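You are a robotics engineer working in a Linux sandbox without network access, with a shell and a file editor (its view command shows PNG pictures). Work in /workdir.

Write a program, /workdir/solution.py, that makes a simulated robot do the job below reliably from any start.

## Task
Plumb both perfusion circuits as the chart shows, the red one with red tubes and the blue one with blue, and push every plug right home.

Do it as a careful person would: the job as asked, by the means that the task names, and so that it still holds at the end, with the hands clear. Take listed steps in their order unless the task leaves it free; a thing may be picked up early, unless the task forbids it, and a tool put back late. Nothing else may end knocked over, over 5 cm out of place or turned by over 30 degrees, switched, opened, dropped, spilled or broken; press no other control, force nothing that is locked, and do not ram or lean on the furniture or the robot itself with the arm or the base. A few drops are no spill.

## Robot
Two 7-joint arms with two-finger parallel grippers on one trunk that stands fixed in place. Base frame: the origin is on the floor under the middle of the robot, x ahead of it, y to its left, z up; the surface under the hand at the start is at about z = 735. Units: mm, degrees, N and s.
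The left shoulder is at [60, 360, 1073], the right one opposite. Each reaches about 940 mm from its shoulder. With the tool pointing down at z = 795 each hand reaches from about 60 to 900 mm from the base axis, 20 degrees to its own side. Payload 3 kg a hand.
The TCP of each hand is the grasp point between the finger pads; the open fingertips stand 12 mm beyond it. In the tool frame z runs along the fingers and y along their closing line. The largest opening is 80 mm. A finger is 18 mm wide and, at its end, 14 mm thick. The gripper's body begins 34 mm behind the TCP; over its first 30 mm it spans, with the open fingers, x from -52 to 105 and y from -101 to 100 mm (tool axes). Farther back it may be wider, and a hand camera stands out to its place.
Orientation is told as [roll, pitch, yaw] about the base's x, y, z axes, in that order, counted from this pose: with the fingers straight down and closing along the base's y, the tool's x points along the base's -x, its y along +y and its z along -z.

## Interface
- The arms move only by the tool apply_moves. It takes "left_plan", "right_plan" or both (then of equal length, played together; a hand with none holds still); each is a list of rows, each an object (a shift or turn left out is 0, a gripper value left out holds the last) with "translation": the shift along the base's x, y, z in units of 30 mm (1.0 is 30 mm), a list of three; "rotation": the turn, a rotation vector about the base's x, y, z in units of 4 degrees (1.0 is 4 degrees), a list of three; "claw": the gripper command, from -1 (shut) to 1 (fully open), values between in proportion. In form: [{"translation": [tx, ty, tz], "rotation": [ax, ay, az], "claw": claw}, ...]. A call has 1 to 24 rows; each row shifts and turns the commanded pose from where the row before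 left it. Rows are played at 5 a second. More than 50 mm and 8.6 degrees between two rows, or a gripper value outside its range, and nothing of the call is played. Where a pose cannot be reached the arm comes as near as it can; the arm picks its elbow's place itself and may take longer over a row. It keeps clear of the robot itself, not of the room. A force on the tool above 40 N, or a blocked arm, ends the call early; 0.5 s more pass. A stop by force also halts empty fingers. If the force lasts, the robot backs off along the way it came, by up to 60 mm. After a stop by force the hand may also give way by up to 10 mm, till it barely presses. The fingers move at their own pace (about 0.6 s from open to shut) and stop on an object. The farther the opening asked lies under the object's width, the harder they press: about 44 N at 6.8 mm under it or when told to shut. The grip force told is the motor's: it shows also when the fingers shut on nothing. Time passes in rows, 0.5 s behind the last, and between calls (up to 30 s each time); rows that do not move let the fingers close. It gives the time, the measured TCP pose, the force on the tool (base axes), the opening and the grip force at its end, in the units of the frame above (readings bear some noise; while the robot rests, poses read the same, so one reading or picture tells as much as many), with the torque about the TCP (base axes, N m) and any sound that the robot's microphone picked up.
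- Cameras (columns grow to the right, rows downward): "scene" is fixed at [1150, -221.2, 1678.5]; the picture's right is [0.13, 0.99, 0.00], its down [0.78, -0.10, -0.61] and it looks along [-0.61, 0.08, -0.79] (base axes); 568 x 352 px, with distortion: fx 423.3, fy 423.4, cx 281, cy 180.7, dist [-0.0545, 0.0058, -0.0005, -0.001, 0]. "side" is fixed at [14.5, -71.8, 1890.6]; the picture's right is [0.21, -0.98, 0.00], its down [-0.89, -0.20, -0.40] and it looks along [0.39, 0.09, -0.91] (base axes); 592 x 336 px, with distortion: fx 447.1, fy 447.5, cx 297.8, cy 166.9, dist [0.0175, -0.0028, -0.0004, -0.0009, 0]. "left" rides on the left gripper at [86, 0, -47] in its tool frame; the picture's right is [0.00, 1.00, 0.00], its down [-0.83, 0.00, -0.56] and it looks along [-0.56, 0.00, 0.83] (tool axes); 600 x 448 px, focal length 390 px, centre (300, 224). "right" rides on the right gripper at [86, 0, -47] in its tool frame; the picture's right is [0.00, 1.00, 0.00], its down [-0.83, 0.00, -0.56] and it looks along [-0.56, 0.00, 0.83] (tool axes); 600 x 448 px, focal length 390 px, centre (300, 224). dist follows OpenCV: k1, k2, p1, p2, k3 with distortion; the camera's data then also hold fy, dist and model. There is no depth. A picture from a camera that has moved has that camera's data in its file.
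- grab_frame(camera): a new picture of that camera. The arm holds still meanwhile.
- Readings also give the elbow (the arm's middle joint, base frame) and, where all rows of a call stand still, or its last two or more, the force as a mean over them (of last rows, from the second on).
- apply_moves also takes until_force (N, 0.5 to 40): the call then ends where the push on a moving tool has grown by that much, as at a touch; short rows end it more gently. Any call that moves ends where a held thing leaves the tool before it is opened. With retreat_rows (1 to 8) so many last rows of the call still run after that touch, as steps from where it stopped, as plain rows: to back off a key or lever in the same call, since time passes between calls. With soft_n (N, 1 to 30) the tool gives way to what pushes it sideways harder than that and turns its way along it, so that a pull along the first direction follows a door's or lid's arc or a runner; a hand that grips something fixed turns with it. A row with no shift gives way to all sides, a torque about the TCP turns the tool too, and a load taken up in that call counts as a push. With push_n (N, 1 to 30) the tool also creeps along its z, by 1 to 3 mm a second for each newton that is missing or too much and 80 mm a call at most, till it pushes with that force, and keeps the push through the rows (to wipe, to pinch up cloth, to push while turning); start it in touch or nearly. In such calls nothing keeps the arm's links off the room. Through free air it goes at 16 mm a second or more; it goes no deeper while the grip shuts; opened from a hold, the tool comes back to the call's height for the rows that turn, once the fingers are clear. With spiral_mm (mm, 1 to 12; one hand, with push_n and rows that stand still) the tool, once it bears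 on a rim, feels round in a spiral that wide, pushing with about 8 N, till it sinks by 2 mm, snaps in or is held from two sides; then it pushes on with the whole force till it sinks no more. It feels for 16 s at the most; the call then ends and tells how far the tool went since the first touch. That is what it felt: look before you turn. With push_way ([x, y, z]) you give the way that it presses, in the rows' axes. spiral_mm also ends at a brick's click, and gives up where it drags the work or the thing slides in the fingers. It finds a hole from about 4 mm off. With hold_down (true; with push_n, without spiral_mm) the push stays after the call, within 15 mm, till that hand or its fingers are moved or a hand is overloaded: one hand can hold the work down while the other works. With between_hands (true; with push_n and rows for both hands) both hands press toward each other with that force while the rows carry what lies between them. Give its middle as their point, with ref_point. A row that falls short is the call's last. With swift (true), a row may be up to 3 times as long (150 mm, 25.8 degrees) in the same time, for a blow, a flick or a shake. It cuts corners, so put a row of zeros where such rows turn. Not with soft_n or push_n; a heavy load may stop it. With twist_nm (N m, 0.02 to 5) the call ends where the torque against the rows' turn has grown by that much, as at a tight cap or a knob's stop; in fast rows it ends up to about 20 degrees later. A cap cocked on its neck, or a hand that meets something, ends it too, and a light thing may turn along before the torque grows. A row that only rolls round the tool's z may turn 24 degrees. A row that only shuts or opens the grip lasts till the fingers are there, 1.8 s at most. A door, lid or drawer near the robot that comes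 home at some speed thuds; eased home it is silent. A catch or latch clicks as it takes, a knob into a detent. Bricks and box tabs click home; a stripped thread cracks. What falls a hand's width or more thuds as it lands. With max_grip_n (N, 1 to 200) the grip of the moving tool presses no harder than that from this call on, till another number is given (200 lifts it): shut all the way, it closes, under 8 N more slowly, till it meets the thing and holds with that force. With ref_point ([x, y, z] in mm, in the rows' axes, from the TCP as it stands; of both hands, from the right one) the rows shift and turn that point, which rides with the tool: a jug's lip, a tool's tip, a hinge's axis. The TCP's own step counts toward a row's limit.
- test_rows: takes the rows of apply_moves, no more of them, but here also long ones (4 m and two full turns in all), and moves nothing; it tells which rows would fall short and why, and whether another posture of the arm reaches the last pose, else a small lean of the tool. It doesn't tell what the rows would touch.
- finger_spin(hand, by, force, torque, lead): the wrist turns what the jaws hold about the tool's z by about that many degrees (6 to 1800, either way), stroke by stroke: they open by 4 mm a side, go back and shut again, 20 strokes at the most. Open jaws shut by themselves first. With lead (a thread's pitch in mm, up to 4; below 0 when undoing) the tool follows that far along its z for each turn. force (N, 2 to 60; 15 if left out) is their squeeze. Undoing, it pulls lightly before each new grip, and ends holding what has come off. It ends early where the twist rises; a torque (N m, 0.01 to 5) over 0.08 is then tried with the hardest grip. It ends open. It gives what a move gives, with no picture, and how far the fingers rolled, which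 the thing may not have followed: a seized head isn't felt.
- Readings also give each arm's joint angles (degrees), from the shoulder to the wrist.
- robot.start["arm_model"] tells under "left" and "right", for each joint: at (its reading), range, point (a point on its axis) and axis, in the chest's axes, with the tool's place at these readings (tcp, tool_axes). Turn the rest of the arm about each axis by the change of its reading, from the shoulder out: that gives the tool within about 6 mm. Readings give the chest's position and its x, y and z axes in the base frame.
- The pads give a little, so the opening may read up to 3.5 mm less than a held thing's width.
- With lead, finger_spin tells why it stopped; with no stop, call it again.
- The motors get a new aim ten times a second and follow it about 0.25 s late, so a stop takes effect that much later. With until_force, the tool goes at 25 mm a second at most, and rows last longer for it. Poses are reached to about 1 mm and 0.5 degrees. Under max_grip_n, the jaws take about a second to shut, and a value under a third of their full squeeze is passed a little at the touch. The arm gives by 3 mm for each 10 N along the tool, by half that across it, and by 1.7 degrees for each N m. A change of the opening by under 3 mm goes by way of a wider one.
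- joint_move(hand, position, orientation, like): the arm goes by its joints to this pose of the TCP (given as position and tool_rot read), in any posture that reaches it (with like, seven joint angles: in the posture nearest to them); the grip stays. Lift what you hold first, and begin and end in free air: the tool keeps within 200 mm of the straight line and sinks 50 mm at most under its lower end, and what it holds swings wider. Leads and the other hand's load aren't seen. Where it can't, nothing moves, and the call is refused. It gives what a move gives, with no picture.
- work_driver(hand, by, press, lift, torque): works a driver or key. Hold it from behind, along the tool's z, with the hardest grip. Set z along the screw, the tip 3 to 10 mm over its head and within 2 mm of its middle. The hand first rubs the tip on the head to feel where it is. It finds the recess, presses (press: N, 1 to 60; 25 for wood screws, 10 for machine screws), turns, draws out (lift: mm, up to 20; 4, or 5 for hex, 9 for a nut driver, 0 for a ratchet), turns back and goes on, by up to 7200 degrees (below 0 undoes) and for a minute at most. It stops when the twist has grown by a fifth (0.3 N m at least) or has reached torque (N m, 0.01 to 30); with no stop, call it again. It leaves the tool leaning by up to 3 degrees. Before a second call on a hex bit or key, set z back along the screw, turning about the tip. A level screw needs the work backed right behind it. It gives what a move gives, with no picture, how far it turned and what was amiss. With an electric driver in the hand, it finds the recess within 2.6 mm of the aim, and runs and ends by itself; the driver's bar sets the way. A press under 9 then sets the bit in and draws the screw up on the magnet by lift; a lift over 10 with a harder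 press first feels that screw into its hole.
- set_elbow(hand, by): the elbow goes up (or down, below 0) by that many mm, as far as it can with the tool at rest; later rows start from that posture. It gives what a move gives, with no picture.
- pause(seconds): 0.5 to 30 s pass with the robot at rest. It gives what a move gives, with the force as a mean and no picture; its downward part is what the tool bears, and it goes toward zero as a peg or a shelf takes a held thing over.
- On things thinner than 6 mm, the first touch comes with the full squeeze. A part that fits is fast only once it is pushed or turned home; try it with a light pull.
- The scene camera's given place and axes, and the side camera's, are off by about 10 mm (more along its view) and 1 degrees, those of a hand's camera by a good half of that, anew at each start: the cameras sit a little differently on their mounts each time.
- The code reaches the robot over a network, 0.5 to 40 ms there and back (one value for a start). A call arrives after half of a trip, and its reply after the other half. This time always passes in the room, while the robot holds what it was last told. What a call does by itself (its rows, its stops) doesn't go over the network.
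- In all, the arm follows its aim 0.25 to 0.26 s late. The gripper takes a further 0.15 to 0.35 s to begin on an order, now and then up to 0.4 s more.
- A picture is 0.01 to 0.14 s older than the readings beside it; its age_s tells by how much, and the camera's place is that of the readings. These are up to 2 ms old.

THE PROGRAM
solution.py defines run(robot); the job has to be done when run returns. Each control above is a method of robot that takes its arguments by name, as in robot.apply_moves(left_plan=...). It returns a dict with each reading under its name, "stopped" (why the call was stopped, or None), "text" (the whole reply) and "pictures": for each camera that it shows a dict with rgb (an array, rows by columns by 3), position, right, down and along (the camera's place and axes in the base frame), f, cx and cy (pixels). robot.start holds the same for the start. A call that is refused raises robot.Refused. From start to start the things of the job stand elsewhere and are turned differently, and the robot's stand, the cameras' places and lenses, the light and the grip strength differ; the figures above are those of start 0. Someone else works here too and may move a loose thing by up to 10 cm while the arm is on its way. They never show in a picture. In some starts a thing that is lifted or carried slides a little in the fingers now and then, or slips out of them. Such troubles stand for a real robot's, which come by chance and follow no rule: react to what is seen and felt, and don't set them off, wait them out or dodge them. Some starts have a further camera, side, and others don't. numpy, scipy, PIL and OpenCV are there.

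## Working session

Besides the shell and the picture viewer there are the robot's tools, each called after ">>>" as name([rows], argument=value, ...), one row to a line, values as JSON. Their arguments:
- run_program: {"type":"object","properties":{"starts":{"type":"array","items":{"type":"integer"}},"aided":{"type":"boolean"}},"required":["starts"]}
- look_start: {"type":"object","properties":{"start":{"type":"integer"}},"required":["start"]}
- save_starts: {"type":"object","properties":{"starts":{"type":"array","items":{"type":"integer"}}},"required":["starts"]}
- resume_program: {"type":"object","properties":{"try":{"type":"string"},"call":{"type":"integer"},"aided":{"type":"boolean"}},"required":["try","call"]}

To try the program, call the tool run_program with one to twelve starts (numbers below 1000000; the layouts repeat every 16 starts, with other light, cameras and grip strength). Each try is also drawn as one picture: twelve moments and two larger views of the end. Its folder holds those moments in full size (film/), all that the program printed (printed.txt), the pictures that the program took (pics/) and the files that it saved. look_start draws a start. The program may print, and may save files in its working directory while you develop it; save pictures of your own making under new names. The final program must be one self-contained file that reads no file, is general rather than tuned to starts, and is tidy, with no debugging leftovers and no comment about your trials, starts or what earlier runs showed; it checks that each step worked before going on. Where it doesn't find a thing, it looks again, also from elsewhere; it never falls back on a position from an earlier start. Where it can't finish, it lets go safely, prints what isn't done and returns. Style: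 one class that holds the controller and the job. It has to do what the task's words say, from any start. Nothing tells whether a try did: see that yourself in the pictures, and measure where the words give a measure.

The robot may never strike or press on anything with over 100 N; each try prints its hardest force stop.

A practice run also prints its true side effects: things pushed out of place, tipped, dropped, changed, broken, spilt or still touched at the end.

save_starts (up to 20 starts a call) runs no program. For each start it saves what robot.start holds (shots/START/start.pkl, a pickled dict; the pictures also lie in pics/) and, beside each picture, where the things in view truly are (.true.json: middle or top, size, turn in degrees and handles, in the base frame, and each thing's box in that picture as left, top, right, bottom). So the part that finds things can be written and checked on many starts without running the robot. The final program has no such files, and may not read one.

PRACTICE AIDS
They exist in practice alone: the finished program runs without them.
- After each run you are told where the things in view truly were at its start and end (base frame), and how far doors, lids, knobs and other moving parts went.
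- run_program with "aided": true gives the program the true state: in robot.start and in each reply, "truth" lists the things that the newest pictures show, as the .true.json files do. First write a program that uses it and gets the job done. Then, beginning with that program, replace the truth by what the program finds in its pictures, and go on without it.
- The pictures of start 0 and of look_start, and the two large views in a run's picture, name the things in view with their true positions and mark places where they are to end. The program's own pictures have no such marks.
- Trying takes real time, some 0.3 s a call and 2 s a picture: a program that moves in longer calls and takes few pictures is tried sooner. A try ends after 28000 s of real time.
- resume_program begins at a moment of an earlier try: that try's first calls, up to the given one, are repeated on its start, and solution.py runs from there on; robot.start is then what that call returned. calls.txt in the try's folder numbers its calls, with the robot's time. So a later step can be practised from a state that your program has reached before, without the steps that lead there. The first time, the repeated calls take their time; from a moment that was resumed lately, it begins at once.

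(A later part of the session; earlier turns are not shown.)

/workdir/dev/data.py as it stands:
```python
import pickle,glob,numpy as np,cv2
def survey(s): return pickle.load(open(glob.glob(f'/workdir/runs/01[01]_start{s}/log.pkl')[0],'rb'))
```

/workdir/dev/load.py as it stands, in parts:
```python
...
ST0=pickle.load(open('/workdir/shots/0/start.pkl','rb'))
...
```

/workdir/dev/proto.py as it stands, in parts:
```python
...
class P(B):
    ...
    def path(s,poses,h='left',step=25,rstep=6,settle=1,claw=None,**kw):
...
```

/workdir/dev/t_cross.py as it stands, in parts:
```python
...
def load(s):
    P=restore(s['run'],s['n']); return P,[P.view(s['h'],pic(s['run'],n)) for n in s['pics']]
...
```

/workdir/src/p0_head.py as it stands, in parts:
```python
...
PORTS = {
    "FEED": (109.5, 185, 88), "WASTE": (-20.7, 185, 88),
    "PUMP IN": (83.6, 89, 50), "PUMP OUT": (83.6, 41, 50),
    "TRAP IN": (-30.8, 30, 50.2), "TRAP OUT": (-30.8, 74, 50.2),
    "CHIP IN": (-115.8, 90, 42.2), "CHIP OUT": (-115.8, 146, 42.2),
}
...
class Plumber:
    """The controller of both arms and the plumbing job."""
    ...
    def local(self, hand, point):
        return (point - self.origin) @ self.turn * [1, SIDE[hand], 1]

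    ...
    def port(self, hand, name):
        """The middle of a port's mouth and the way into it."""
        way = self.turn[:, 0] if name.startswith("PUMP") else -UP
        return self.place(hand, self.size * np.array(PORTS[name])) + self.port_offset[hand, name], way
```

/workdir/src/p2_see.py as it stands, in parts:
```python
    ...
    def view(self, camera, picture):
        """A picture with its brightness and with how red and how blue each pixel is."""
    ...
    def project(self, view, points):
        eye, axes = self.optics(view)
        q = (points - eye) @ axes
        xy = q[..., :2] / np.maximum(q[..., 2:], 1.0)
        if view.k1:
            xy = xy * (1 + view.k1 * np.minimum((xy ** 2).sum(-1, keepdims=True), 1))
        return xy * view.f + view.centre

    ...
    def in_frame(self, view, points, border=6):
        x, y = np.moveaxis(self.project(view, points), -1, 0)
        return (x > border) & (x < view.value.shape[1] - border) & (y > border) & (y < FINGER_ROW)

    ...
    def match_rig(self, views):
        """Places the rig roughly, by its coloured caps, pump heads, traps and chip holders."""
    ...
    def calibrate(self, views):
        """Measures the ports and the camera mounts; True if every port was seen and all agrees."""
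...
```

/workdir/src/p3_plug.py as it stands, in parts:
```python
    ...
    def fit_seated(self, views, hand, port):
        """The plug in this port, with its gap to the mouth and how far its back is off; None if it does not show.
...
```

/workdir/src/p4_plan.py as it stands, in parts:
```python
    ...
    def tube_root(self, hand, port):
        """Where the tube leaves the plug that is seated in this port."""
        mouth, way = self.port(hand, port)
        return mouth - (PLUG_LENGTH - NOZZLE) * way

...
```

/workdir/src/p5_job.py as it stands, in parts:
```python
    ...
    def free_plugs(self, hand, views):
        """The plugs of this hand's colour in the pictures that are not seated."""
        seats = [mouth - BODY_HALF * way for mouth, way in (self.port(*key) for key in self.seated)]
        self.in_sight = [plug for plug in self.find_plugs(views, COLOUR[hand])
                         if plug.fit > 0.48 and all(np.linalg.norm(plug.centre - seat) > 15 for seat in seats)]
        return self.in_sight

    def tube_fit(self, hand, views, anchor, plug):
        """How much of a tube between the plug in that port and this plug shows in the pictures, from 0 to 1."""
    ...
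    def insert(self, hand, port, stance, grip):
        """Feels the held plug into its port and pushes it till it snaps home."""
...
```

View /workdir/runs/032_start134/film.png

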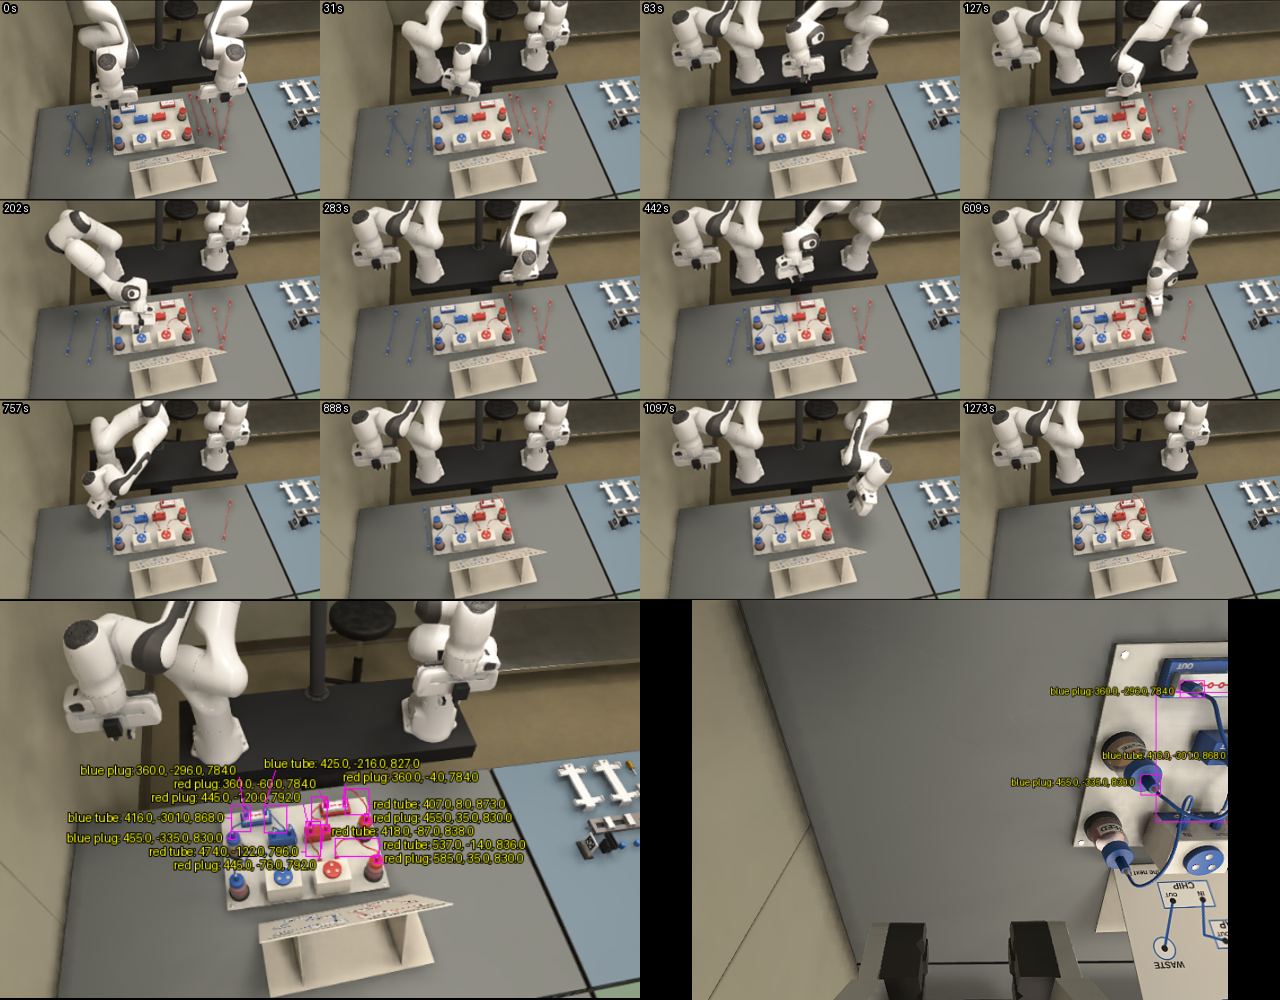

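```bash
cd /workdir && cat dev/load.py; ls dev; cat dev/mont.py; cat dev/wrap.py; cat dev/build.sh; cat dev/ev.py
```

```text
import sys,time,glob,pickle; sys.path.insert(0,'/workdir/dev')
from data import *
SRC=''.join(open(f).read() for f in sorted(glob.glob('/workdir/src/p*.py')))
exec(SRC)
np.set_printoptions(precision=1,suppress=True,linewidth=200)
cal=pickle.load(open('/workdir/dev/cal.pkl','rb'))
ST0=pickle.load(open('/workdir/shots/0/start.pkl','rb'))
def offline(s):
    P=Plumber(SimpleNamespace(start=ST0)); P.origin,P.turn,P.mount,P.port_offset,P.balance,P.size=cal[s]; return P
def true_plugs(truth,colour):
    out=[]; tubes=[t for t in truth if t['name']==colour+' tube']
    for t in truth:
        if t['name']!=colour+' plug': continue
        c=np.array(t['centre']); tilt=np.radians(t['tilt']); a=np.radians(t['yaw']+90); hor=np.array([np.cos(a),np.sin(a),0])
        cs=np.concatenate([x['corners'] for x in tubes]); e=cs[np.argmin(np.abs(np.linalg.norm(cs-c,axis=1)-21)+np.abs(np.cross(cs-c,hor)[:,2]))]
        if hor@(c-e)<0: hor=-hor
        d=hor*np.sin(tilt)-UP*np.cos(tilt); out.append(SimpleNamespace(tip=c+15*d,axis=d,centre=c-4*d,fit=1))
    return out
def restore(run,n):
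    f=max(x for x in glob.glob(f'/workdir/runs/{run}/state*.pkl') if int(x[-8:-4])<=n)
    P=Plumber(SimpleNamespace(start=ST0)); P.__dict__.update(pickle.load(open(f,'rb'))); return P
def pic(run,n): return pickle.load(open(f'/workdir/runs/{run}/log/%04d.pkl'%n,'rb'))
def grip(sl):
    s,c=np.sin(np.radians(sl)),np.cos(np.radians(sl)); d=np.array([s,0,c]); n=np.array([c,0,-s])
    return SimpleNamespace(slant=sl,tip=(11.7+9*s+12*c)*d-(9*c+12*s-5.5)*n)
def tailplug(P,h,u,v,head,tilt=38):
    a=P.heading(h,head)*np.cos(np.radians(tilt))-UP*np.sin(np.radians(tilt)); tip=P.place(h,(u,v,1.3))
    return SimpleNamespace(tip=tip,axis=a,centre=tip-19*a)
ba0.py
base.py
build.sh
cal.pkl
data.py
e1.py
e2.py
ed.py
ev.py
exp1.py
exp2.py
exp3.py
exp4.py
exp_lib.py
g.py
he0.npy
ikfit.py
kin.py
load.py
mk_plugs.py
mock.py
mont.py
ortho0.py
plugs.pkl
proto.py
rig0.py
rigs.json
scans.pkl
scans.py
show.py
survey.py
t_cal.py
t_cal2.py
t_cal3.py
t_chart.py
t_cross.py
t_cross2.py
t_cross3.py
t_cross4.py
t_disp.py
t_exit.py
t_grasp.py
t_grasp2.py
t_ik.py
t_insp.py
t_insp2.py
t_insp3.py
t_insp4.py
t_insp5.py
t_lays.py
t_near.py
t_near2.py
t_near3.py
t_near4.py
t_near5.py
t_order.py
t_out.py
t_plan.py
t_plate.py
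t_plug.py
t_port.py
t_port2.py
t_port3.py
t_port4.py
t_port5.py
t_port6.py
t_ref.py
t_regr.py
t_self.py
t_stat.py
t_sweep.py
t_touch.py
t_trace.py
t_x.py
t_y.py
t_zoom.py
wrap.py
import sys,pickle,glob,numpy as np,cv2
# mont.py run:n[+k] ... : montage of the logged pictures at or after call n
ims=[]
for a in sys.argv[1:]:
    run,n=a.split(':'); n,k=(n+'+1').split('+')[:2]
    fs=[f for f in sorted(glob.glob(f'/workdir/runs/{run}/log/*')) if int(f[-8:-4])>=int(n)][:int(k)]
    for f in fs:
        d=pickle.load(open(f,'rb')); im=np.zeros((448,600,3),np.uint8); r=d['rgb'][:448,:600]; im[:r.shape[0],:r.shape[1]]=r
        cv2.putText(im,f"{run[-7:]} {d['n']} {d['cam']} {d['tag']}",(4,14),0,0.5,(255,255,0),1); ims.append(im)
c=min(3,len(ims)); ims+=[ims[0]*0]*(-len(ims)%c)
cv2.imwrite('/workdir/v/m.png',np.vstack([np.hstack(ims[i:i+c]) for i in range(0,len(ims),c)])[...,::-1])


import pickle, os, sys, traceback
np.set_printoptions(precision=1, suppress=True, linewidth=220)
RESUME = None
HOLDPICS = True
POP = set()
DROP = {}
class Dev(Plumber):
    def __init__(s, robot):
        s.f = open('dev.txt', 'w'); s.n = 0; s.pics = []; s.stack = []; s.extra = {}
        if RESUME:
            Plumber.__init__(s, SimpleNamespace(start=pickle.load(open('/workdir/shots/0/start.pkl', 'rb')))); st = pickle.load(open(RESUME, 'rb')); s.__dict__.update(st); s.robot = robot; s.reading = robot.start
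        else: Plumber.__init__(s, robot)
    def note(s, *a): print('[%d t%.0f]' % (s.n, s.reading['time']), *a, file=s.f, flush=True)
    def act(s, name, **kw):
        try: r = Plumber.act(s, name, **kw); s.n += 1
        except s.robot.Refused as e: s.note('REFUSED', name, str(e)[:300], s.angles(kw.get('hand', 'left')).round(), np.round(kw.get('like', 0))); raise
        if name == 'grab_frame':
            d = dict(r['pictures'][kw['camera']]); d.update(cam=kw['camera'], n=s.n, tag='/'.join(s.stack), truth=r.get('truth'), state={k: v for k, v in s.reading.items() if k not in ('pictures', 'truth', 'arm_model')}, seated=set(s.seated), **s.extra)
            os.makedirs('log', exist_ok=True); pickle.dump(d, open('log/%04d.pkl' % s.n, 'wb')); s.truth = r.get('truth')
        else:
            ex = [l for l in r['text'].split('\n') if not l.startswith(('left_', 'right_', 'chest', 'time', 'stops so', 'truth', 'head pan')) and 'joints allow' not in l]
            if ex: s.note('   ', name, ex)
            if name == 'joint_move':
                e = np.abs(s.angles(kw['hand']) - kw['like']).max()
                if e > 12: s.note('    posture differs', s.angles(kw['hand']), np.array(kw['like']))
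        return r
    def attempt(s, hand, port, other, number):
        pickle.dump({k: v for k, v in s.__dict__.items() if k not in ('robot', 'f', 'reading', 'pics')}, open('state%04d.pkl' % s.n, 'wb'))
        s.note('=== seat', hand[0], port, '#%d' % number, 'cpu %.0f' % time.process_time()); s.extra = dict(step=(hand, port, other))
        return Plumber.attempt(s, hand, port, other, number)
    def put_back(s, hand):
        s.note('!!! setback', sys.exc_info()[1], 'w', s.reading[hand + '_grip_width']); s.look('scene'); s.look(hand); return Plumber.put_back(s, hand)
    def sweep(s, hand, plan): Plumber.sweep(s, hand, plan); s.look(hand)
    def unplug(s, hand, port): s.note('!!! unplug'); return Plumber.unplug(s, hand, port)
    def lower(s, hand, grip, lays):
        if len(lays) > 10: s.note('!!! table')
        return Plumber.lower(s, hand, grip, lays)
    def carry(s, hand, waypoints, slack=6.0):
        key = (*s.extra['step'][:2], slack > 10)
        if key in DROP:
            k = max(int(DROP.pop(key) * len(waypoints)), 1); Plumber.carry(s, hand, waypoints[:k], slack); waypoints = waypoints[k:]
            s.note('!!! dropped on purpose at', s.local(hand, s.pose(hand)[0]).round()); s.set_claw(hand, 30); s.follow(hand, [s.aim[hand]]); s.set_claw(hand, 0)
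        return Plumber.carry(s, hand, waypoints, slack)
    def inspect(s, hand):
        Plumber.inspect(s, hand); s.note('inspected', hand, sum(k[0] == hand for k in s.seated), {k: round(float(v.error), 1) for k, v in s.proud.items()})
    def fit_seated(s, views, hand, port):
        r = Plumber.fit_seated(s, views, hand, port); s.note('# seat', hand[0], port, r and (round(float(r.error), 1), round(float(r.gap), 2))); return r
    def calibrate(s, views):
        r = Plumber.calibrate(s, views); s.note('cal', r, len(views), s.origin, s.size); return r
    def find_plugs(s, views, colour):
        r = Plumber.find_plugs(s, views, colour); h = 'left' if colour == 'red' else 'right'
        s.note('  plugs', len(views), len(r)); s.note('#', ' '.join('%s%.2f' % (s.local(h, p.tip).round().astype(int), p.fit) for p in r)); return r
    def mark_covered(s, views, colour, plugs):
        Plumber.mark_covered(s, views, colour, plugs); h = s.extra['step'][0]; cov = [p for p in plugs if p.covered]
        if cov: s.note('  covered', ' '.join(str(s.local(h, p.tip).round().astype(int)) for p in cov))
    def fetch(s, hand, plan, views):
        if plan.grasp.plug.covered: s.note('!!! lifts a covered tube')
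        g = Plumber.fetch(s, hand, plan, views)
        if plan.grasp.plug.covered: s.look('scene')
        return g
    def tube_fit(s, hand, views, anchor, plug):
        r = Plumber.tube_fit(s, hand, views, anchor, plug)
        if r: s.note('  tube', s.local(hand, plug.tip).round(), '%.2f/%.2f' % (r, plug.fit))
        return r
    def choose(s, options, assess):
        if not options: return None
        t = time.process_time(); b = Plumber.choose(options, assess); h = s.extra['step'][0]; d = ''
        if b and hasattr(b, 'grasp') and not hasattr(b.grasp, 'plug'): d = '!!! sweep %s %.0f lean%.0f' % (s.local(h, b.grasp.pose[0]).round(), np.linalg.norm(b.grasp.stroke), np.degrees(np.arccos(-b.grasp.pose[1][2, 2])))
        elif b and hasattr(b, 'grasp'): d = '%s sl%d sk%d c%.0f p%s' % (s.local(h, b.grasp.tip).round(), b.grasp.slant, b.grasp.skew, b.grasp.cost, getattr(b, 'pitch', ''))
        if b and hasattr(b, 'lay'): d += ' lay%s' % (b.lay,)
        elif b and hasattr(b, 'stance'): d += ' st%.0f' % np.degrees(np.arctan2(b.stance[2][1] * SIDE[h], -b.stance[2][0] if b.stance[1][2] < -.5 else b.stance[2][2]))
        s.note('  plan %d %.0fs' % (len(options), time.process_time() - t), d, b and 'lee%.0f' % b.leeway); return b
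    def pick(s, hand, plan, views=None):
        g, grip = Plumber.pick(s, hand, plan, views); s.extra['grip'] = grip
        if HOLDPICS: s.look(hand)
        s.note('  picked %.2f' % getattr(g.plug, 'last_fit', 0), 'w', s.reading[hand + '_grip_width'], s.true_tip(hand, grip)); return g, grip
    def true_tip(s, hand, grip):
        T = [np.array(t['centre']) for t in (getattr(s, 'truth', None) or []) if t['name'] == COLOUR[hand] + ' plug']
        if not T: return ''
        p, R = s.pose(hand); a = np.radians(grip.slant); d = np.array([np.sin(a), 0, np.cos(a)]); n = np.array([np.cos(a), 0, -np.sin(a)])
        e = (min(T, key=lambda c: np.linalg.norm(c - p)) - p) @ R + 15 * d - grip.tip
        return 'true %.1f %.1f' % (e @ d, e @ n) if np.linalg.norm(e) < 15 else ''
    def insert(s, hand, port, stance, grip):
        if HOLDPICS: s.look(hand)
        try:
            Plumber.insert(s, hand, port, stance, grip)
            if (hand, port) in POP:
                POP.remove((hand, port)); p, R = s.pose(hand)
                for k in range(8):
                    s.follow(hand, [(p - (2 + 1.0 * k) * stance[1], R)])
                    if 'pop' in s.heard: break
                s.note('!!! popped on purpose after', 2 + k, s.reading[hand + '_force']); s.follow(hand, [(p - 2.5 * stance[1], R)])
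        finally:
            p, R = s.pose(hand); e = p + R @ grip.tip - stance[0]
            s.note('  in %.1f %.1f %.1f' % (e @ stance[1], e @ stance[2], e @ R[:, 1]), 'w', s.reading[hand + '_grip_width'])
    def follow(s, hand, poses, *a, **kw):
        r = Plumber.follow(s, hand, poses, *a, **kw)
        if r > 4: s.note('    short', s.pose(hand)[0] - poses[-1][0], s.angles(hand).round(), s.reading[hand + '_force'])
        return r
def tagged(name):
    f = getattr(Dev, name)
    def g(s, *a, **k):
        s.stack.append(name)
        try: return f(s, *a, **k)
        finally: s.stack.pop()
    setattr(Dev, name, g)
for name in ('survey', 'seat_first', 'seat_second', 'plan_second', 'unplug', 'put_back', 'pick', 'insert', 'inspect'):
    if hasattr(Dev, name): tagged(name)
def run(robot):
    d = Dev(robot)
    try: d.work() if RESUME else d.plumb()
    except Exception as e: traceback.print_exc(file=d.f); print("CRASH", repr(e))
    d.note('END', len(d.seated), 'cpu %.0f' % time.process_time()); print('seated', len(d.seated), 'calls', d.n)
#!/bin/bash
cd /workdir; cat src/p*.py > solution.py
if [ "$1" != clean ]; then cat dev/wrap.py >> solution.py; [ -n "$1" ] && sed -i "s#^RESUME = None#RESUME = '$1'#" solution.py; fi
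python3 -m py_compile solution.py && wc -l solution.py
import sys,re,glob
# events only
for f in sys.argv[1:]:
    step=''; out=[]; ins=[]; lee=[]
    for l in open(f+'/dev.txt'):
        l=re.sub(r"'hardest press[^']*',? ?",'',l.rstrip())
        if '=== seat' in l: step=' '.join(l.split()[4:-2]); continue
        if m:=re.search(r'\]   in (\S+) (\S+) (\S+)',l): ins.append(float(m[1]))
        if "'heard: snap', 'stopped in row 3" in l and 'it sank and bears' in l: continue
        if any(k in l for k in ('!!!','stopped','short','heard','REFUSED','Trace','Error','cal False','table')) or ('inspected' in l and '8 {}' not in l):
            l=re.sub(r'array\(|\)|\(|\'|"','',l); l=re.sub(r'\s+',' ',l).replace('[ ','[').replace('., ',' ').replace('. ',' ').replace(', ',' ').replace('.]',']')
            l=re.sub(r'the force on the tool changed by as much.*tool got','FORCE',l).replace('joint_move it found no way there; nothing moved','')
            l=re.sub(r'^\[(\d+) t\d+\]',r'\1',l)
            if 'REFUSED' in l and out and 'REFUSED' in out[-1]: out[-1]+='+'; continue
            out.append(step+': '+l[:260])
    print('#####',f[5:],'depths %.1f..%.1f'%(min(ins),max(ins)) if ins else ''); print('\n'.join(out))
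```

```bash
cd /workdir && cat runs/032_start134/pics/012_left.json; echo; cat > dev/t_clean.py <<'EOF'
import sys,json,os; sys.path.insert(0,'/workdir/dev')
from load import *
def pics(run):
    out=[]
    for f in sorted(glob.glob(run+'/pics/*.png')):
        n,cam=os.path.basename(f)[:-4].split('_'); d=json.load(open(f[:-4]+'.json')); d['rgb']=cv2.imread(f)[...,::-1]
        out.append((int(n),cam,d))
    return sorted(out,key=lambda x:x[0])
def setup(run):
    ps=[p for p in pics(run) if p[0]>0]
    P=Plumber(SimpleNamespace(start=ST0)); V=[P.view(c,d) for n,c,d in ps]
    for v,p in zip(V,ps): v.n=p[0]; v.rgb=p[2]['rgb']
    P.match_rig(V[:3]); ok=P.calibrate(V[3:11]); return P,V,ok
if __name__=='__main__':
  for run in sys.argv[1:]:
    P,V,ok=setup(run); print(run,ok,P.origin,len(V),V[-1].n)
    # inspection blocks
    blocks=[]; cur=[V[11]]
    for v in V[12:]:
        if v.camera==cur[-1].camera and v.n-cur[-1].n<7: cur.append(v)
        else: blocks.append(cur); cur=[v]
    blocks.append(cur)
    for b in blocks:
        if len(b)>=8:
            h=b[0].camera; r=[(p,P.fit_seated(b,h,p)) for p in PORTS]
            print(' ',h,b[0].n,len(b),' '.join('%s:%s'%(p[:1]+p[5:6],x and '%.1f/%.1f'%(x.gap,x.error)) for p,x in r))
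EOF
python3 dev/t_clean.py runs/032_*
```

```text
{"position": [318.2, -95.3, 1085.0], "right": [-0.0197, 0.9998, 0.002], "down": [0.9045, 0.017, 0.4263], "along": [0.4262, 0.0103, -0.9046], "f": 390.0, "cx": 300.0, "cy": 224.0, "age_s": 0.087}
runs/032_start132 True [576.5 -50.1 734.5] 105 668
  left 628 10 F:0.9/1.5 W:0.3/0.3 PI:-0.6/0.7 PO:-0.8/1.7 TI:0.1/0.4 TO:0.2/0.6 CI:0.4/0.5 CO:0.2/1.5
  right 649 10 F:0.9/1.4 W:0.7/1.4 PI:-0.9/1.0 PO:-1.0/1.0 TI:0.4/0.7 TO:1.0/1.2 CI:0.5/0.7 CO:0.4/0.6
runs/032_start133 True [ 525.5 -100.7  735.1] 101 651
  left 611 10 F:0.5/0.5 W:0.9/1.6 PI:-0.8/0.9 PO:-1.0/1.2 TI:0.3/0.4 TO:0.5/0.6 CI:0.4/0.5 CO:0.7/0.7
  right 633 10 F:0.0/0.2 W:0.0/0.2 PI:-0.8/0.9 PO:-0.3/0.9 TI:0.0/0.7 TO:0.1/0.7 CI:0.1/0.2 CO:0.3/1.3
runs/032_start134 True [ 475.5 -150.5  735.5] 131 781
  left 660 10 F:0.3/0.8 W:0.4/0.5 PI:-1.0/1.0 PO:-0.7/1.3 TI:0.1/0.3 TO:0.5/0.9 CI:0.3/0.3 CO:0.2/0.8
  right 682 10 F:-0.4/0.5 W:0.1/0.4 PI:-0.8/0.9 PO:-0.7/0.8 TI:0.5/0.5 TO:0.3/1.8 CI:0.1/0.9 CO:2.9/3.1
  left 740 10 F:0.6/0.8 W:0.5/0.5 PI:-0.8/0.8 PO:-0.7/1.4 TI:0.5/0.5 TO:0.4/0.8 CI:0.2/0.3 CO:0.4/0.9
  right 762 10 F:-0.4/0.5 W:0.0/0.3 PI:-1.2/1.4 PO:-1.1/1.1 TI:0.4/0.5 TO:0.2/1.6 CI:0.2/0.5 CO:0.0/0.4
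runs/032_start135 True [ 525.  -100.3  735.3] 104 664
  left 624 10 F:0.0/0.2 W:-0.0/0.2 PI:-0.8/0.9 PO:-0.9/1.0 TI:-0.1/0.2 TO:-0.1/0.4 CI:-0.0/0.3 CO:-0.2/0.8
  right 646 10 F:-0.0/0.3 W:0.2/0.5 PI:-0.8/0.9 PO:-1.2/1.3 TI:0.3/0.3 TO:0.3/0.6 CI:0.5/0.5 CO:0.1/0.5
runs/032_start136 True [575.  -50.2 735.5] 101 643
  left 603 10 F:0.5/0.9 W:0.7/0.9 PI:-1.0/1.1 PO:-1.1/1.2 TI:-0.1/0.2 TO:0.5/0.7 CI:-0.1/0.2 CO:0.1/0.4
  right 625 10 F:-0.2/0.7 W:-0.2/0.3 PI:-0.9/0.9 PO:-1.3/1.3 TI:0.6/0.7 TO:1.1/2.0 CI:1.1/1.9 CO:-0.2/0.7
```

```bash
cd /workdir && cat > dev/t_c2.py <<'EOF'
from t_clean import *
P,V,ok=setup('runs/032_start134')
rows=[]
for lo,hi in ((682,705),(762,790)):
    ims=[]
    for v in V:
        if v.camera=='right' and lo<=v.n<=hi:
            m,w=P.port('right','CHIP OUT'); c=P.project(v,m-15*w)
            if not P.in_frame(v,m-22*w,18): continue
            k=4; M=np.array([[k,0,140-k*c[0]],[0,k,140-k*c[1]]]); im=cv2.warpAffine(np.ascontiguousarray(v.rgb),M,(280,280),flags=cv2.INTER_CUBIC)
            for t in (0,22,30):
                p=M@np.r_[P.project(v,m-t*w),1]; cv2.circle(im,tuple(int(x) for x in p),2,(255,255,0),-1)
            cv2.putText(im,str(v.n),(3,14),0,0.5,(255,0,0),1); ims.append(im)
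    rows.append(ims)
n=5; out=[]
for k in (0,5):
  for r in rows:
    x=r[k:k+5]; x+= [np.zeros((280,280,3),np.uint8)]*(5-len(x)); out.append(np.hstack(x))
cv2.imwrite('v/m.png',np.vstack(out)[...,::-1])
EOF
PYTHONPATH=dev python3 dev/t_c2.py; sed -n 520,600p runs/032_start134/calls.txt | tr '\n' ';'
```

```text
520 926.5 s joint_move;521 927.4 s joint_move;522 928.5 s apply_moves;523 931.1 s apply_moves;524 933.6 s joint_move;525 936.1 s joint_move;526 936.5 s grab_frame;527 938.5 s joint_move;528 938.9 s grab_frame;529 940.3 s joint_move;530 940.6 s grab_frame;531 944.5 s apply_moves;532 947.1 s joint_move;533 949.3 s apply_moves;534 949.6 s grab_frame;535 950.8 s apply_moves;536 953.3 s apply_moves;537 954.4 s apply_moves;538 955.7 s apply_moves;539 957.8 s apply_moves;540 960.1 s apply_moves;541 961.6 s apply_moves;542 964.7 s joint_move;543 966.6 s joint_move;544 968.3 s joint_move;545 970.0 s joint_move;546 971.5 s joint_move;547 972.8 s joint_move;548 973.8 s joint_move;549 974.7 s joint_move;550 975.7 s joint_move;551 976.8 s joint_move;552 978.3 s apply_moves;553 982.0 s apply_moves;554 983.1 s apply_moves;555 984.7 s apply_moves;556 988.1 s joint_move;557 990.1 s joint_move;558 992.2 s joint_move;559 994.3 s joint_move;560 994.6 s grab_frame;561 998.7 s joint_move;562 999.0 s grab_frame;563 1001.8 s joint_move;564 1004.7 s joint_move;565 1005.0 s grab_frame;566 1010.3 s joint_move;567 1010.6 s grab_frame;568 1014.9 s joint_move;569 1015.2 s grab_frame;570 1018.2 s joint_move;571 1018.6 s grab_frame;572 1028.9 s apply_moves;573 1030.8 s joint_move;574 1032.9 s joint_move;575 1036.8 s apply_moves;576 1037.2 s grab_frame;577 1038.5 s apply_moves;578 1041.0 s apply_moves;579 1042.2 s apply_moves;580 1043.5 s apply_moves;581 1045.7 s joint_move;582 1047.9 s joint_move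;583 1048.9 s joint_move;584 1049.8 s joint_move;585 1050.7 s joint_move;586 1051.6 s joint_move;587 1052.4 s joint_move;588 1053.2 s joint_move;589 1054.0 s joint_move;590 1054.8 s joint_move;591 1055.6 s joint_move;592 1056.3 s joint_move;593 1057.1 s joint_move;594 1058.6 s apply_moves;595 1062.6 s apply_moves;596 1064.2 s apply_moves;597 1067.2 s apply_moves;598 1069.3 s joint_move;599 1071.4 s joint_move;600 1073.8 s joint_move;Traceback (most recent call last):
  File "/workdir/dev/t_c2.py", line 1, in <module>
    from t_clean import *
  File "/workdir/dev/t_clean.py", line 2, in <module>
    from load import *
  File "/workdir/dev/load.py", line 2, in <module>
    from data import *
  File "/workdir/dev/data.py", line 1, in <module>
    import pickle,glob,numpy as np,cv2
ModuleNotFoundError: No module named 'cv2'
```

View /workdir/v/m.png

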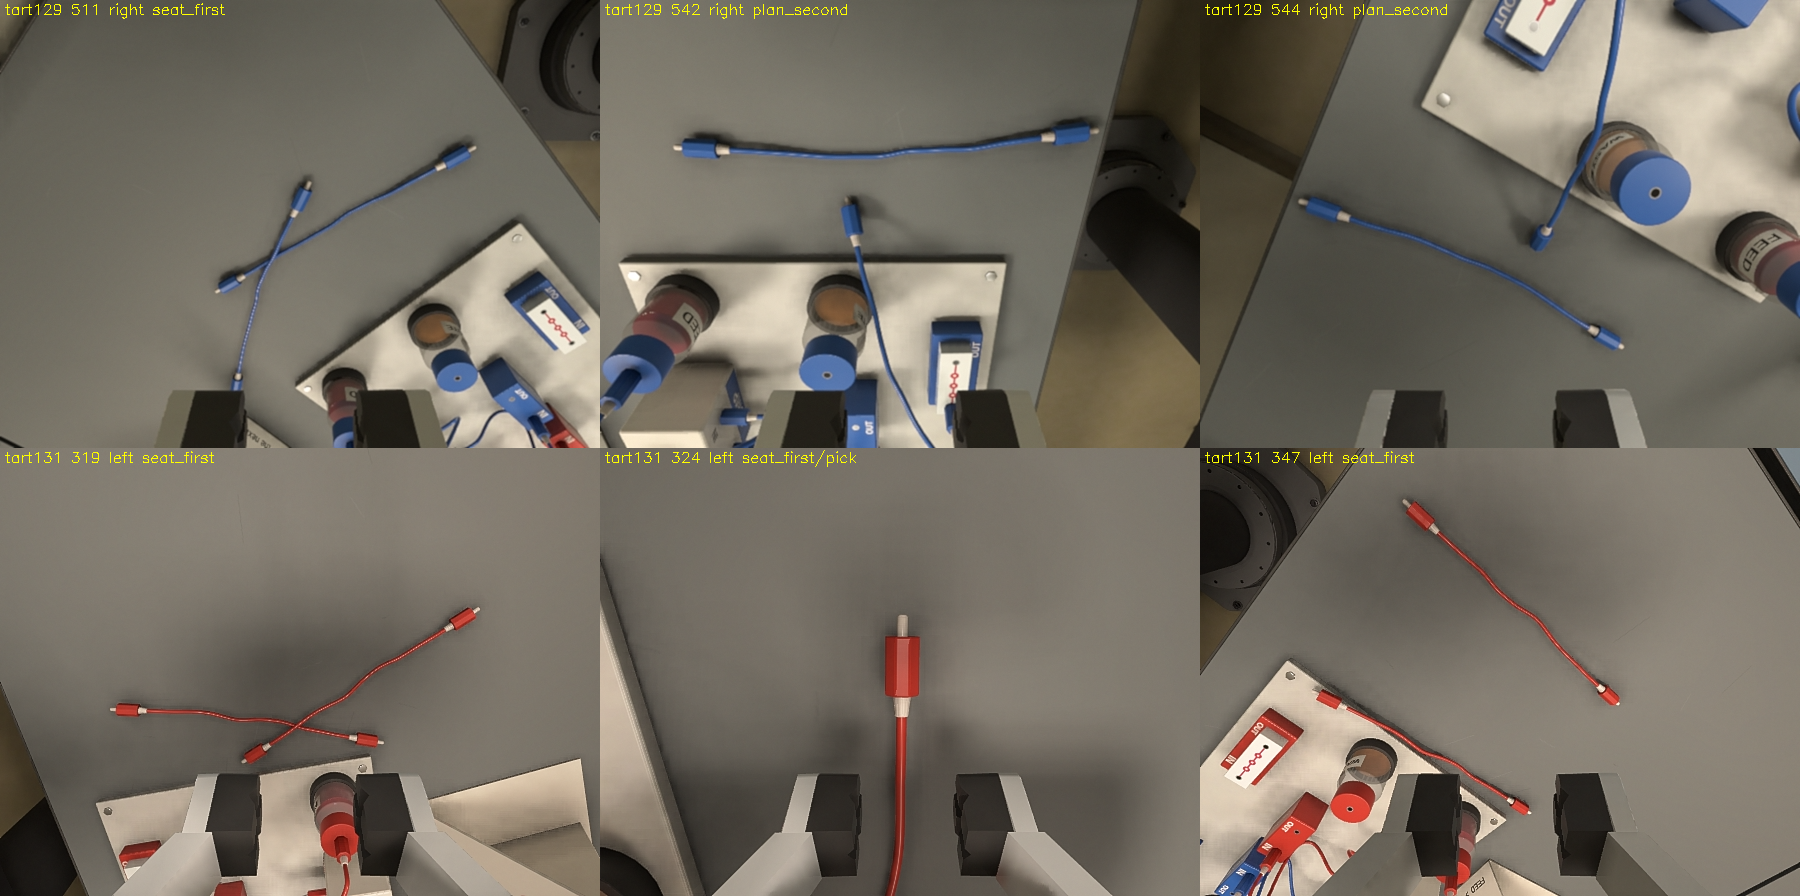

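```bash
cd /workdir && python3 dev/t_c2.py && cp v/m.png v/chipout134.png
```

```text
(no output)
```

View /workdir/v/chipout134.png

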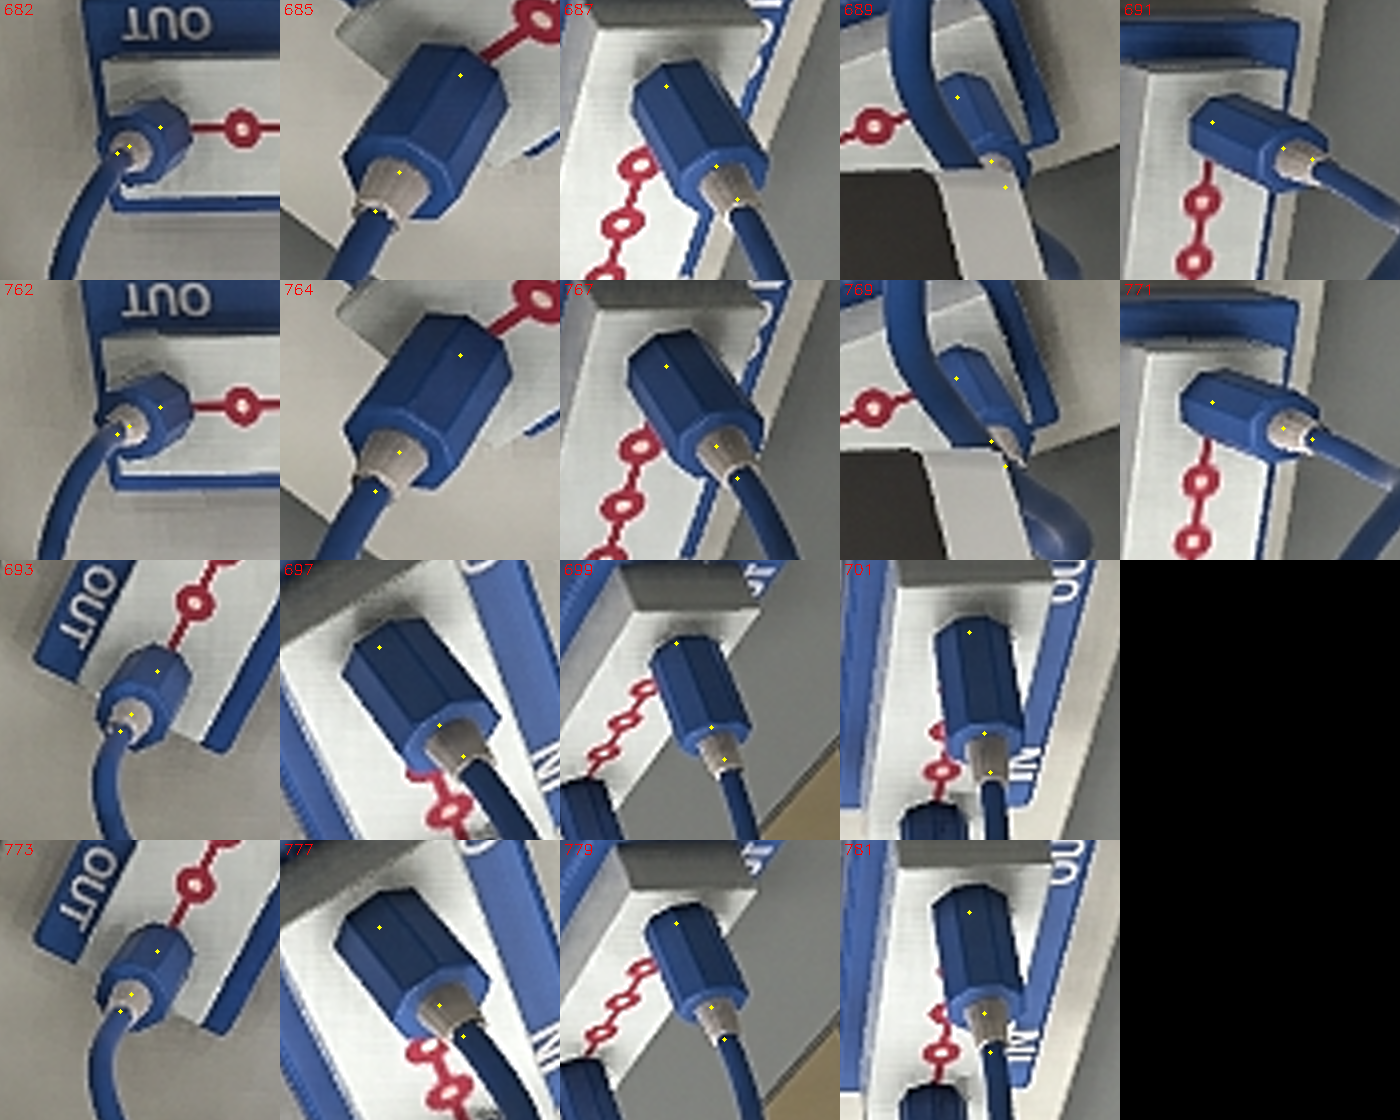

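```bash
cd /workdir && cat > dev/mc.py <<'EOF'
import sys,glob,os,numpy as np,cv2
run,lo,hi,out=sys.argv[1:5]; ims=[]
for f in sorted(glob.glob(f'/workdir/runs/{run}/pics/*.png')):
    n=int(os.path.basename(f).split('_')[0])
    if int(lo)<=n<=int(hi):
        r=cv2.imread(f)[:448,:600]; im=np.zeros((448,600,3),np.uint8); im[:r.shape[0],:r.shape[1]]=r; cv2.putText(im,os.path.basename(f),(4,14),0,0.5,(0,255,255),1); ims.append(im)
c=min(3,len(ims)); ims+=[ims[0]*0]*(-len(ims)%c)
cv2.imwrite('/workdir/v/'+out,np.vstack([np.hstack(ims[i:i+c]) for i in range(0,len(ims),c)]))
EOF
python3 dev/mc.py 032_start134 585 659 last134.png; ls runs/032_start134/film
```

```text
00_0s.png
01_31s.png
02_83s.png
03_127s.png
04_202s.png
05_283s.png
06_442s.png
07_609s.png
08_757s.png
09_888s.png
10_1097s.png
11_1273s.png
```

View /workdir/v/last134.png

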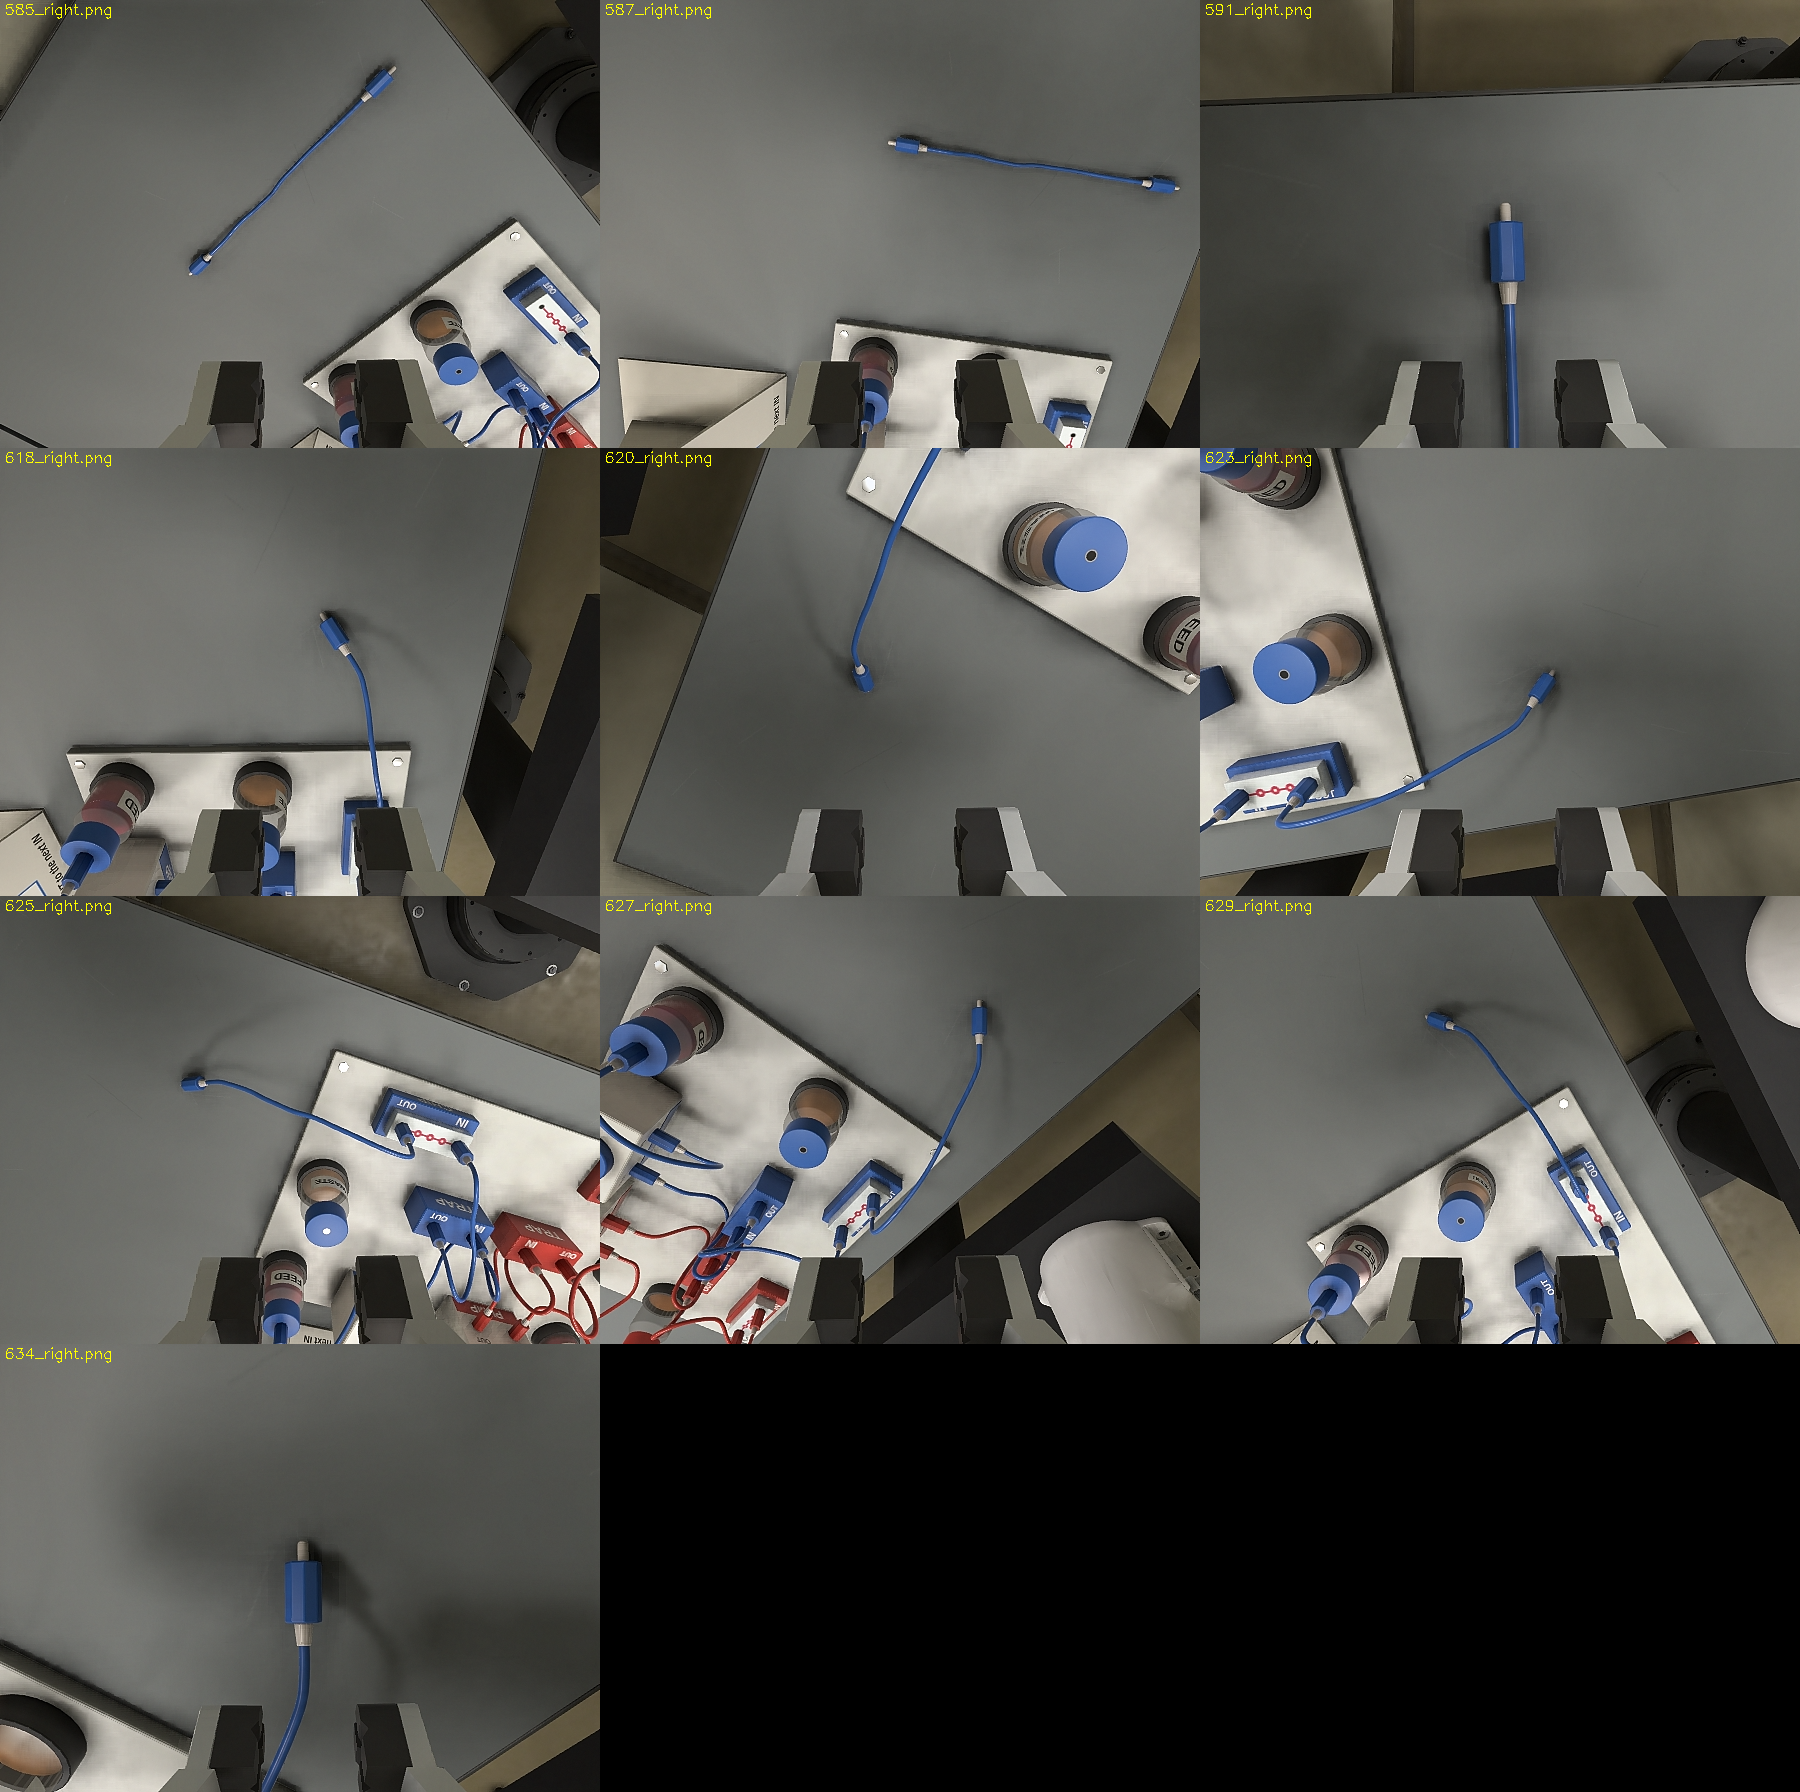

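```bash
cd /workdir && cat > dev/t_c3.py <<'EOF'
from t_clean import *
P,V,ok=setup('runs/032_start134')
b=[v for v in V if 618<=v.n<=629]
for p in ('CHIP IN','CHIP OUT'):
    for k in range(3):
        x=P.fit_seated(b,'right',p); print(p,x and (round(x.gap,1),round(x.error,1)))
P.seated={k for k in P.port_offset if k!=('right','WASTE')}
for p in P.free_plugs('right',b): print(P.local('right',p.tip),p.axis,p.fit,P.tube_fit('right',b[:3],'CHIP OUT',p),P.tube_fit('right',b,'CHIP OUT',p), np.linalg.norm(p.tip-38*p.axis-P.tube_root('right','CHIP OUT')))
EOF
python3 dev/t_c3.py
```

```text
CHIP IN (np.float64(-0.7), np.float64(1.2))
CHIP IN (np.float64(-0.7), np.float64(1.2))
CHIP IN (np.float64(-0.7), np.float64(1.2))
CHIP OUT (np.float64(-0.3), np.float64(0.8))
CHIP OUT (np.float64(-0.3), np.float64(0.8))
CHIP OUT (np.float64(-0.3), np.float64(0.8))
[-73.2 349.2   1. ] [ 0.5 -0.7 -0.5] 0.9194840046824241 0.8333333333333334 1.0 186.25058395590577
[-136.6   49.3   33.9] [-0.3  0.7  0.7] 0.4860832323225177 0.6944444444444444 0.8333333333333334 96.22118878565593
```

```bash
cd /workdir && cp solution.py final_032.py && cat > solution.py <<'EOF'
def run(robot):
    print("\n".join(l for l in robot.start["text"].split("\n") if not l.startswith(("left_", "chest", "truth"))))
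EOF
```

```text
(no output)
```

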